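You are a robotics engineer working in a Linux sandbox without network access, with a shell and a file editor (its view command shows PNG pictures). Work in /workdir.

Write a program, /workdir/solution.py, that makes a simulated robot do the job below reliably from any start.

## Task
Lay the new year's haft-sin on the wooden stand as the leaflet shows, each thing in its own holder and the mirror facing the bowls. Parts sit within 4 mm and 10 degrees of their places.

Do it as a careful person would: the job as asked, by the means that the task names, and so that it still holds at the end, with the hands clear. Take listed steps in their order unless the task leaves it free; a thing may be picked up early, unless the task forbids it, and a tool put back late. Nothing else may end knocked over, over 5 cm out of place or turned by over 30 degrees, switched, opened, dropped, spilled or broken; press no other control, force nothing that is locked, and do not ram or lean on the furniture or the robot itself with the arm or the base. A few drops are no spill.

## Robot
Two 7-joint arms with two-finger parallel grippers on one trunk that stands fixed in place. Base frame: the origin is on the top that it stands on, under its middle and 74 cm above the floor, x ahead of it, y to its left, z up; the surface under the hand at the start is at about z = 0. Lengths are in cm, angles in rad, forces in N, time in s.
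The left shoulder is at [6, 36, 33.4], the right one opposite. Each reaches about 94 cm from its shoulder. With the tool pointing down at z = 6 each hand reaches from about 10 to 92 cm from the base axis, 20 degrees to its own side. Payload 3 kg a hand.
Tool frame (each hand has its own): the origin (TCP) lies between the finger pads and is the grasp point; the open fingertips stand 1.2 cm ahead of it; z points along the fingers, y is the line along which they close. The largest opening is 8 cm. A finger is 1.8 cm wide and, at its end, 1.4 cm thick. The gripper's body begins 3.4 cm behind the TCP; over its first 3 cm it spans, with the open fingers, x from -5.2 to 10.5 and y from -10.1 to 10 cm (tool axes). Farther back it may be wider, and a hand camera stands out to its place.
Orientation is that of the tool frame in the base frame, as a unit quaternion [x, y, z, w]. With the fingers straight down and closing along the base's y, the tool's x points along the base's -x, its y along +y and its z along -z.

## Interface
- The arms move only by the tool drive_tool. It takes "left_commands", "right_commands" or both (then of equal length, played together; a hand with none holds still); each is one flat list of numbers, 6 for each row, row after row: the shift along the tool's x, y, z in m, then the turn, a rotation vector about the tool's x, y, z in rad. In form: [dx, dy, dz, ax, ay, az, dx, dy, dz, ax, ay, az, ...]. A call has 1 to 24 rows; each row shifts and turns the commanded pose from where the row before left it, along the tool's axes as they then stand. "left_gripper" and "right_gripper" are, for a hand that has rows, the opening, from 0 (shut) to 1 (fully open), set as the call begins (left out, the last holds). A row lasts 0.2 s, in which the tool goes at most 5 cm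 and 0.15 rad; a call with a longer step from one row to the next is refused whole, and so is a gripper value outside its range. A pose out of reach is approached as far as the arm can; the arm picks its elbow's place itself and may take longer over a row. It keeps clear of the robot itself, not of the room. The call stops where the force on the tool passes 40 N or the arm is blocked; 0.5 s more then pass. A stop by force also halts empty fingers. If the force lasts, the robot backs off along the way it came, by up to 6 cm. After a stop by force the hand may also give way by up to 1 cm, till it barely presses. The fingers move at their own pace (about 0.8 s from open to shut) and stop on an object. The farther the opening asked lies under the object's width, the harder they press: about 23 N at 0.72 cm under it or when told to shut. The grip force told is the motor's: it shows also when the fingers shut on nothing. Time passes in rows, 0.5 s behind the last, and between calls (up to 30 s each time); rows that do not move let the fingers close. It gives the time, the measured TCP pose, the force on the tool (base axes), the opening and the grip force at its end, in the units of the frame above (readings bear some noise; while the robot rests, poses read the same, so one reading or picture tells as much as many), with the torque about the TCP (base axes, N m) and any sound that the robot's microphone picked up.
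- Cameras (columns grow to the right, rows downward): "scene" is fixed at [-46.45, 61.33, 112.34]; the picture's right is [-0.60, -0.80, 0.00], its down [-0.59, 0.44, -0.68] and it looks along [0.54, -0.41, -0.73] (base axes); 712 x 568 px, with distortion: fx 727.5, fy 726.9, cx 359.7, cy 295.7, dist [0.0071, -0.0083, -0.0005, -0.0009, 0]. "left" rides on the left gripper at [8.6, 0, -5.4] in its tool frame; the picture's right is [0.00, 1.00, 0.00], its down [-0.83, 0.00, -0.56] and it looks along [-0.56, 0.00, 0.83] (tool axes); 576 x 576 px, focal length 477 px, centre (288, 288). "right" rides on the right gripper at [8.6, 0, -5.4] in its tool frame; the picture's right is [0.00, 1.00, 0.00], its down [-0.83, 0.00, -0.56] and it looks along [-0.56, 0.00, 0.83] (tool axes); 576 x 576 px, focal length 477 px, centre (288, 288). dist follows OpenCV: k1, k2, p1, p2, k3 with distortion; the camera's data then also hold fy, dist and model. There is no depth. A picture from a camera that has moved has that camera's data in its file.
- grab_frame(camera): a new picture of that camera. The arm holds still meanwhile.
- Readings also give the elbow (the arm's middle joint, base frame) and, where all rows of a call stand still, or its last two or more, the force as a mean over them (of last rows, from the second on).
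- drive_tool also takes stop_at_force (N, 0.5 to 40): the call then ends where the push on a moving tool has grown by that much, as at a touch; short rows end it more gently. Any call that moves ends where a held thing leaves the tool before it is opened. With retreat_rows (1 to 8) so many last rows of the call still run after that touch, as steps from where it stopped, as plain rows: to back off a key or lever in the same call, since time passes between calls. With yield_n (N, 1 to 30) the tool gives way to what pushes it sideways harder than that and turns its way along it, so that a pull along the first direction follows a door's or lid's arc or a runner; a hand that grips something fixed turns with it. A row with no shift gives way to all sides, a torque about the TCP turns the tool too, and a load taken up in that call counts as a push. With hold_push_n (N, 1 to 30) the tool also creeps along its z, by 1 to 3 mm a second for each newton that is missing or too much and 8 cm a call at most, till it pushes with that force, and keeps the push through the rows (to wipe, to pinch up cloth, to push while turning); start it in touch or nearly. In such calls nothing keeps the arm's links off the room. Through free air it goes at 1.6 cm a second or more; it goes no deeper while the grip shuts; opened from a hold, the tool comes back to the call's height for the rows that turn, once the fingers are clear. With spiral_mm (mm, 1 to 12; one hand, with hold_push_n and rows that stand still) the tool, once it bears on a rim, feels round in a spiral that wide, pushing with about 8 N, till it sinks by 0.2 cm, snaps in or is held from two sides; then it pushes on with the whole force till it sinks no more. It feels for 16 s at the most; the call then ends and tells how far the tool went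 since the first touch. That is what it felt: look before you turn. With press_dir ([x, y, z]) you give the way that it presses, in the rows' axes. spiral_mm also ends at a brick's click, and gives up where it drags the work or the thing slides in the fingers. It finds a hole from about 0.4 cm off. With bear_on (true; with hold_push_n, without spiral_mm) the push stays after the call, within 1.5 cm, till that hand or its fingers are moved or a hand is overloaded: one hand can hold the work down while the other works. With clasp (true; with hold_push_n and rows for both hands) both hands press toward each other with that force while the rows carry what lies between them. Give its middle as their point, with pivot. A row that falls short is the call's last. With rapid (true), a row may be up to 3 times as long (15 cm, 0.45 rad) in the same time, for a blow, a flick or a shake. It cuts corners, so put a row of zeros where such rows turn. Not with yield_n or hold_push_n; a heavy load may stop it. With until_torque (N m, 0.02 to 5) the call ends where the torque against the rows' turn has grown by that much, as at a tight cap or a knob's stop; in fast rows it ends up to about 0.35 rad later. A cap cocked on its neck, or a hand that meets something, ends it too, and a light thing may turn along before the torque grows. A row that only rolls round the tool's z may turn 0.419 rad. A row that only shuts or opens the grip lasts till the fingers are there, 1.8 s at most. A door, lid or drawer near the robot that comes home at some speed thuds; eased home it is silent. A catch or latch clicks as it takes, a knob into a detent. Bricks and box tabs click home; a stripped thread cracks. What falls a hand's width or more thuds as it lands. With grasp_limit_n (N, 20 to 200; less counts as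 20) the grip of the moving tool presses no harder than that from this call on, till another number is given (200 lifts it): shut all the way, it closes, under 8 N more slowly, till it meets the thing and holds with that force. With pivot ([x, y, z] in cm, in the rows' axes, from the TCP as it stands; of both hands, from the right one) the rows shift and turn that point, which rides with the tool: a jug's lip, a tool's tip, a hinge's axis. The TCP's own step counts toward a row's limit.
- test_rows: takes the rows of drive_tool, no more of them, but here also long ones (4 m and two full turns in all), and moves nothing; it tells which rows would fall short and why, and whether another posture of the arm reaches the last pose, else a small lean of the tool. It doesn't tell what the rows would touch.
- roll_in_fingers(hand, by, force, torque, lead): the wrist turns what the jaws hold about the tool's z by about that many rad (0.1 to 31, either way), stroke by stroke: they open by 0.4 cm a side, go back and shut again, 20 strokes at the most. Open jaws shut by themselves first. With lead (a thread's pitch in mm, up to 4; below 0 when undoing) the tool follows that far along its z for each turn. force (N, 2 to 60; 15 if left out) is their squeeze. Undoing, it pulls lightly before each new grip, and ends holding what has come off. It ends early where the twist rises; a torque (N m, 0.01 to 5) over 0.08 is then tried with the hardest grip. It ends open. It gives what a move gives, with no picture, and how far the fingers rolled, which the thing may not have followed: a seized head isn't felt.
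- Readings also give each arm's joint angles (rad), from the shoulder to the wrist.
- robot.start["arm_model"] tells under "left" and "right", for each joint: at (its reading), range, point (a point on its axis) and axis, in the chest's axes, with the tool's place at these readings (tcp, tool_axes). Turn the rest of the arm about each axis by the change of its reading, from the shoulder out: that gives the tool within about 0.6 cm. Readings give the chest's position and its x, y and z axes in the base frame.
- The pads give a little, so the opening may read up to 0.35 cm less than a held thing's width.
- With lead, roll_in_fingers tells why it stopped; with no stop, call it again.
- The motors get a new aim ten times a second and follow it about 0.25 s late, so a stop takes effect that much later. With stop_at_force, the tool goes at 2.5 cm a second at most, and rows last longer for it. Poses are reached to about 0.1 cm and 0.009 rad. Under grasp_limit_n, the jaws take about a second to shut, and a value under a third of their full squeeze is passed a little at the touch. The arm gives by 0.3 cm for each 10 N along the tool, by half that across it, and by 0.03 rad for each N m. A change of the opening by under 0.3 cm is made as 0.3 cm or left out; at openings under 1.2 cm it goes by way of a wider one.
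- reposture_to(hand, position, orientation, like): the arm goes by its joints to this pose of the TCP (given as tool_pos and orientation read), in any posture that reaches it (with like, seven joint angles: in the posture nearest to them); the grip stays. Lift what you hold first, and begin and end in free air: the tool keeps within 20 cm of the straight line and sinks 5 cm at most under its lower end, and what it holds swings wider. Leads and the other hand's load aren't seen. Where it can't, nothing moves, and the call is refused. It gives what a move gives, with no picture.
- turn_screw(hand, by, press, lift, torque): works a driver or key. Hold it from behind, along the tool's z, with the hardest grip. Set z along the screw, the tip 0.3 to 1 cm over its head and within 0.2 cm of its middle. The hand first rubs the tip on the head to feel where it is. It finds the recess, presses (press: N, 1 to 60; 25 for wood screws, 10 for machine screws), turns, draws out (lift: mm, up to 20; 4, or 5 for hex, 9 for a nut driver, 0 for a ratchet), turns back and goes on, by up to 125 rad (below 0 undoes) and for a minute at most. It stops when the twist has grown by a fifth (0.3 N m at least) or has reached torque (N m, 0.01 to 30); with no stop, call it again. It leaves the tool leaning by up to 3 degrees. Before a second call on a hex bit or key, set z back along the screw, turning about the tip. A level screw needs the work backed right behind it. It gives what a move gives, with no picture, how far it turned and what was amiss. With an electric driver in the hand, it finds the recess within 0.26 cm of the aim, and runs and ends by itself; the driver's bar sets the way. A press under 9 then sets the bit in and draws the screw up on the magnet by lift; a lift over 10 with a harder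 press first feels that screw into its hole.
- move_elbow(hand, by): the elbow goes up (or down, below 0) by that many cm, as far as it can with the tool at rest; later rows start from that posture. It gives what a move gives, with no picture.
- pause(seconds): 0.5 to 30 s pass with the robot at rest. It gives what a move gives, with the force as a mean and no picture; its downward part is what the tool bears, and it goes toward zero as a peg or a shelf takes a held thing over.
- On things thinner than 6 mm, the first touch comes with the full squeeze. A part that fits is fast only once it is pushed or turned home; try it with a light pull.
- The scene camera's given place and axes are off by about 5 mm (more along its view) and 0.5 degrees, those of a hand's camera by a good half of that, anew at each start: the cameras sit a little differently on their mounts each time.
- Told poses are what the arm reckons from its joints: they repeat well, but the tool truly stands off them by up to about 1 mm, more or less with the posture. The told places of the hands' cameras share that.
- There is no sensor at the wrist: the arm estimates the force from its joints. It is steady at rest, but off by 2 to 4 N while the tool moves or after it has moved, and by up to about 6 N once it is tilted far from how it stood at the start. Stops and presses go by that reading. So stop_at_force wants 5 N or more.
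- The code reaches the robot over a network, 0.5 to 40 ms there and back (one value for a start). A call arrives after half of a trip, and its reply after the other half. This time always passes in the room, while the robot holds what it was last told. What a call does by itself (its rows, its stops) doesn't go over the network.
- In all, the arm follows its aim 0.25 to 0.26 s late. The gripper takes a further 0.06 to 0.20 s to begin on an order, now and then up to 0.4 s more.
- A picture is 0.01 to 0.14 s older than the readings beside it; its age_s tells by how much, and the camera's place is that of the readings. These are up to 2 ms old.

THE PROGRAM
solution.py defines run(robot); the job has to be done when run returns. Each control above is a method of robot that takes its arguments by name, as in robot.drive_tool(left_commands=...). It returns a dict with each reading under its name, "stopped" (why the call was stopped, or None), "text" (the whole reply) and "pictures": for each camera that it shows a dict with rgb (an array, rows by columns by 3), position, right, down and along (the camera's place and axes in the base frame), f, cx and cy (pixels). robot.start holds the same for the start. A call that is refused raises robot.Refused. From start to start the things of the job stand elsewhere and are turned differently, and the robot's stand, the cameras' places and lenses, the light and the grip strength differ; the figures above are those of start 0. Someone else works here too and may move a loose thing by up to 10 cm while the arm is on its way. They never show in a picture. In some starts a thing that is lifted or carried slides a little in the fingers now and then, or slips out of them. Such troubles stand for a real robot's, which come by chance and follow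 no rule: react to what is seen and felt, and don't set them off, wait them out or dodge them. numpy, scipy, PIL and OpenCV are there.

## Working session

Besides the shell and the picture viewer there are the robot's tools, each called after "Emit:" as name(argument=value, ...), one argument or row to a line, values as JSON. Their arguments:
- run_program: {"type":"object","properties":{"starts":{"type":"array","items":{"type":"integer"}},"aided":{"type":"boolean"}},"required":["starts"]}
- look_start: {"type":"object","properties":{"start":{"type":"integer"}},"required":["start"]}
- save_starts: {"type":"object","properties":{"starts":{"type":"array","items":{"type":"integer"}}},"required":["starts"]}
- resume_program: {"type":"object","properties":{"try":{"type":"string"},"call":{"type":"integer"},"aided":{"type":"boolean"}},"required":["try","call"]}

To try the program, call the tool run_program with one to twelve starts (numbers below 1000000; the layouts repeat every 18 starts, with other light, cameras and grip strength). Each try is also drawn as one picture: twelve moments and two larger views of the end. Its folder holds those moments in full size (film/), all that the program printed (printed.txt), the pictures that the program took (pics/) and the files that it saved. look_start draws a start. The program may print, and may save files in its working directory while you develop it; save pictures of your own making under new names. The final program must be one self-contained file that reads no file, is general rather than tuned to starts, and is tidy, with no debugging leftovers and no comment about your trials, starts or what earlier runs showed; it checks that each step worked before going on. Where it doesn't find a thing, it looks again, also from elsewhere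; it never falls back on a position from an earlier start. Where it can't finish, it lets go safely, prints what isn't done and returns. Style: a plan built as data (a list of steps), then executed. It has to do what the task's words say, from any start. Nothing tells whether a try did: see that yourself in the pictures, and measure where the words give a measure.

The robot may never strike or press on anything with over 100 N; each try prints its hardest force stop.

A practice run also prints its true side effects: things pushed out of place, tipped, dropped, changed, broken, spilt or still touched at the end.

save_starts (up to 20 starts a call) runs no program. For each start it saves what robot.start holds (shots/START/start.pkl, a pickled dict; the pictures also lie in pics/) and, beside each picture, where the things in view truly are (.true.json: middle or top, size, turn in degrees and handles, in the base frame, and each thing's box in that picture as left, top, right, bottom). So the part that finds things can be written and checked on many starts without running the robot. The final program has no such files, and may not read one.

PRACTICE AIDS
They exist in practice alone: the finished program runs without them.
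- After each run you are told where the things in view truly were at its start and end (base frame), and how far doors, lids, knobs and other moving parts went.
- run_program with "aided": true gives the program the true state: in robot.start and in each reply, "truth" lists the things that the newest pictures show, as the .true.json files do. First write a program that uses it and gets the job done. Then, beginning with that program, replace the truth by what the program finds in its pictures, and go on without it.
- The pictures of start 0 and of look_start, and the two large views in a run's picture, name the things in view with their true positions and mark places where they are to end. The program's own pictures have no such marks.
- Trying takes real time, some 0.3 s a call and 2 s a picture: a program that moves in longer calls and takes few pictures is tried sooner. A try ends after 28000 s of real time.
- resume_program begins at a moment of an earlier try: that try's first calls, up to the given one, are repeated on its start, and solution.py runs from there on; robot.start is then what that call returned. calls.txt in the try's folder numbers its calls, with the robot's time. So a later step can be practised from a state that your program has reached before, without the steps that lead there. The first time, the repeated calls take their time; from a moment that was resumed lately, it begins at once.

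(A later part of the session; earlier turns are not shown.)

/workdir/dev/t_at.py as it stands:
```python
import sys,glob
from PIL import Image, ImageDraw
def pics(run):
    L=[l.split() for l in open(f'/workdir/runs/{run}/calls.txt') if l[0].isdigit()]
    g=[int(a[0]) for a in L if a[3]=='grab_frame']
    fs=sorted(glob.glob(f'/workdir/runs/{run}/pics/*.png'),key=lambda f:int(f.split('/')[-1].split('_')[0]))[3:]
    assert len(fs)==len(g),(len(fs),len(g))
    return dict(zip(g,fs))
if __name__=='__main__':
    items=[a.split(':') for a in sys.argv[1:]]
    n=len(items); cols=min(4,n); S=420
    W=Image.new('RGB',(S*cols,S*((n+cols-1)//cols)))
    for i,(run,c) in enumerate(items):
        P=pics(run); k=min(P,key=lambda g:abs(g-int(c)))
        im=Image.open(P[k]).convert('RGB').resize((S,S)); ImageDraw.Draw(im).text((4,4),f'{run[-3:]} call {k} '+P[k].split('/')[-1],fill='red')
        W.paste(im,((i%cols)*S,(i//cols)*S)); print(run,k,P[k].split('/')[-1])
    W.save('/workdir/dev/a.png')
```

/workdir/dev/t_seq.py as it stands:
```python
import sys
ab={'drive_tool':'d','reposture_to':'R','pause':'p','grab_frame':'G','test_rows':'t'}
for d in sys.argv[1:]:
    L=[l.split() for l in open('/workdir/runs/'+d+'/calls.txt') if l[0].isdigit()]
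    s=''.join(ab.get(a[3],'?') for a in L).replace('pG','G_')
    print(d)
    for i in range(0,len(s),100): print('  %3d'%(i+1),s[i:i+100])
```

View /workdir/dev/a.png

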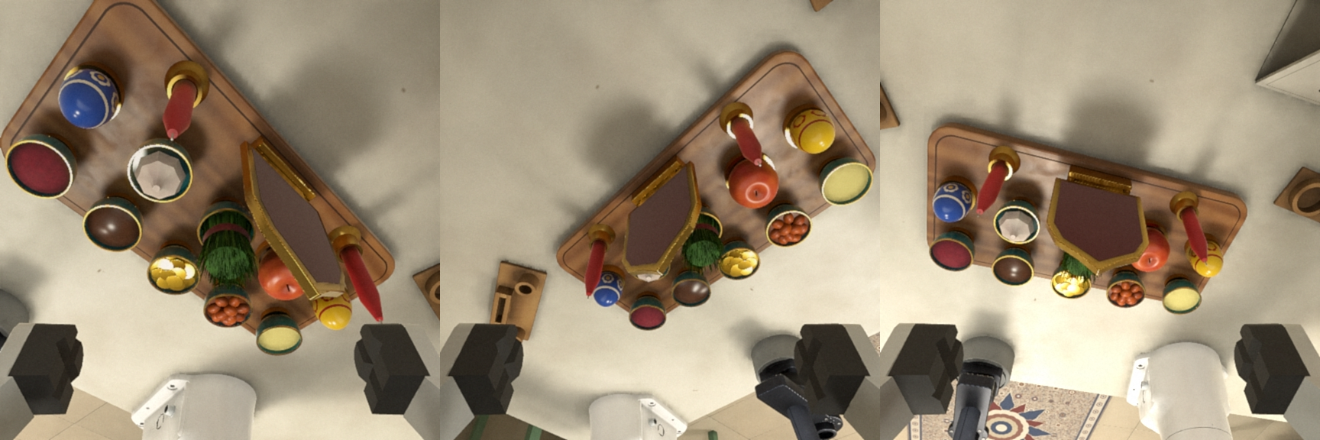

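```bash
cd /workdir && python3 dev/t_seq.py 046_start214 | head -3; python3 dev/t_seq.py 046_start301 | sed -n 4,5p; python3 dev/t_seq.py 054_start305 | sed -n 3,5p;  python3 dev/t_seq.py 054_start310 | sed -n 4,5p; sed -i 's/S=420/S=300/' dev/t_at.py; python3 dev/t_at.py 046_start301:248 046_start301:262 046_start301:292 046_start301:312 054_start305:143 054_start305:158 054_start305:185 054_start305:215 054_start310:296 054_start310:314 054_start310:340 054_start310:362 >/dev/null
```

```text
046_start214
    1 ddRRRRRRG_RG_RG_RG_RRRG_RG_RG_RG_RRG_RG_RG_RG_RRRRG_RRG_RRG_RRG_RRRG_dRG_RRRG_RG_RtG_ddG_ddddddRRRRR
  101 G_G_ddddRRRRRdddG_ddRRRRRtG_ddG_ddddddG_dddRdddG_ddRRRRRtG_ddG_ddddddG_ddddddG_ddRtG_ddG_ddddddddRRG
  201 dddG_ddddddG_ddRtG_ddG_ddddddG_ddddddG_ddRtG_ddG_dddddpddRG_RG_RG_RG_dRRRRRG_dRG_dRG_dRG_RRRRG_dRG_d
  301 RG_RdRG_RG_RG_RRRRRRtG_ddG_ddddddddddddddRG_dRG_RG_dRG_dRG_dRtG_ddG_dddddddddddddRG_dRG_RG_dRG_dRG_d
  101 RdddG_RddRtG_ddG_ddddddG_dddRdddG_RddRtG_ddG_ddddpRddRRRRG_RG_dRG_RG_dRRRG_dRG_RRRG_dRG_dRG_dRG_RRRG
  201 _dRG_RG_dRG_dRG_dRRRRG_RG_RG_RRRRtG_ddG_ddddddG_ddddddG_ddRRRRRRRtG_ddG_dddddddRRG_G_ddddRRRdddG_ddR
  301 RRRtG_ddG_dddddddG_dddRdddG_ddRRRRRtG_ddG_ddddddG_ddddddG_ddRRtG_ddG_ddddddG_ddddddG_ddRtG_ddG_ddRG_
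  201 ddddG_dddRdddG_ddRRRRtG_ddG_ddRRRRG_RG_RG_RG_dRG_dRG_dRRG_dRG_RG_dRG_dRG_RG_RG_RRRG_RG_RG_RtG_ddG_dd
  301 ddpddddddddRG_RG_RG_RG_dRG_dRG_dRRG_dRG_RRRRG_RG_RG_RtG_ddG_dddddddddddddRRRRRtG_ddG_ddddddG_ddddddG
```

View /workdir/dev/a.png

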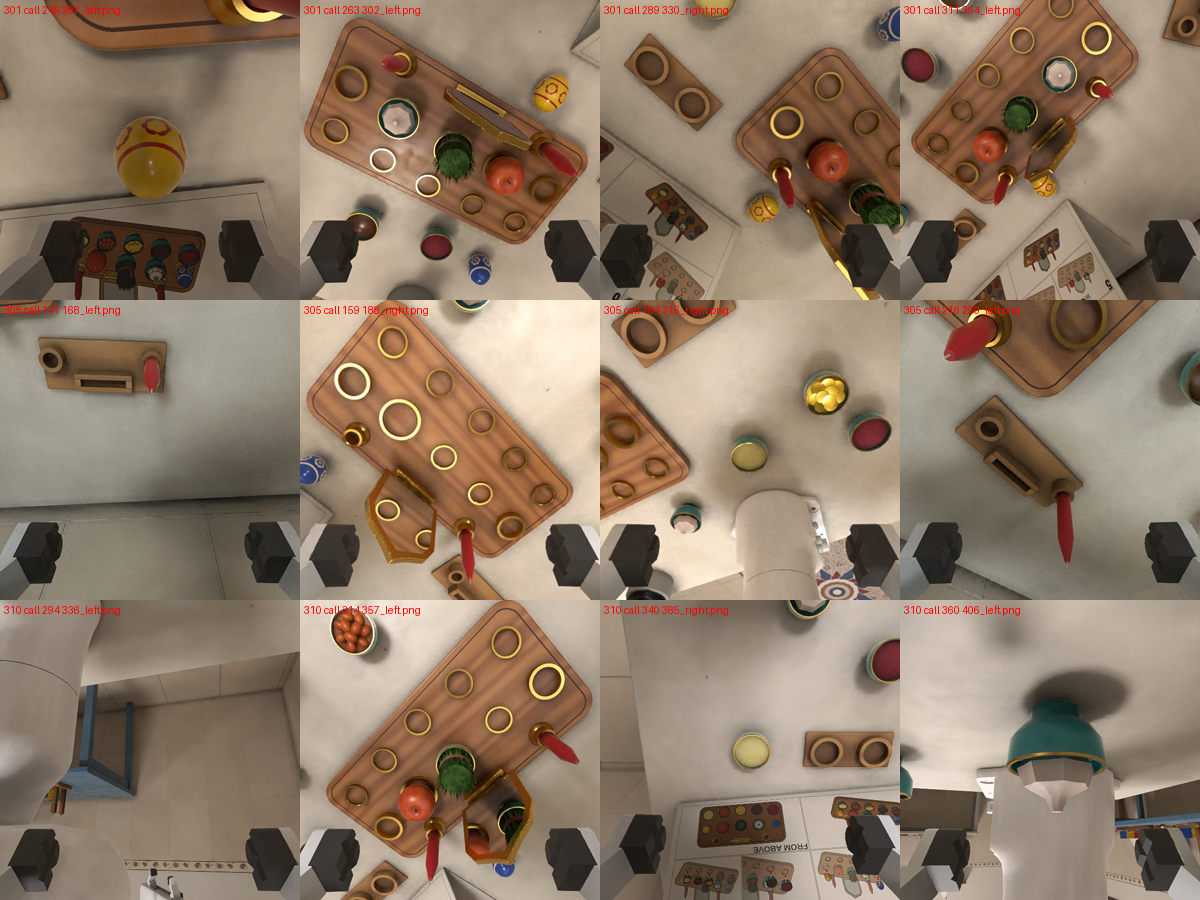

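```bash
cd /workdir && cmp solution.py dev/hs.py && cmp solution.py runs/054_start310/solution.py && echo "final = tested version" && (cd dev && python3 t_unused.py | tail -1) && grep -n -E "^import|^from|open\(|pickle|truth" solution.py
```

```text
final = tested version
2214 [] []
9:from collections import Counter
10:from dataclasses import dataclass, replace
11:from itertools import islice, product
13:import cv2
14:import numpy as np
15:from scipy.spatial.transform import Rotation
```

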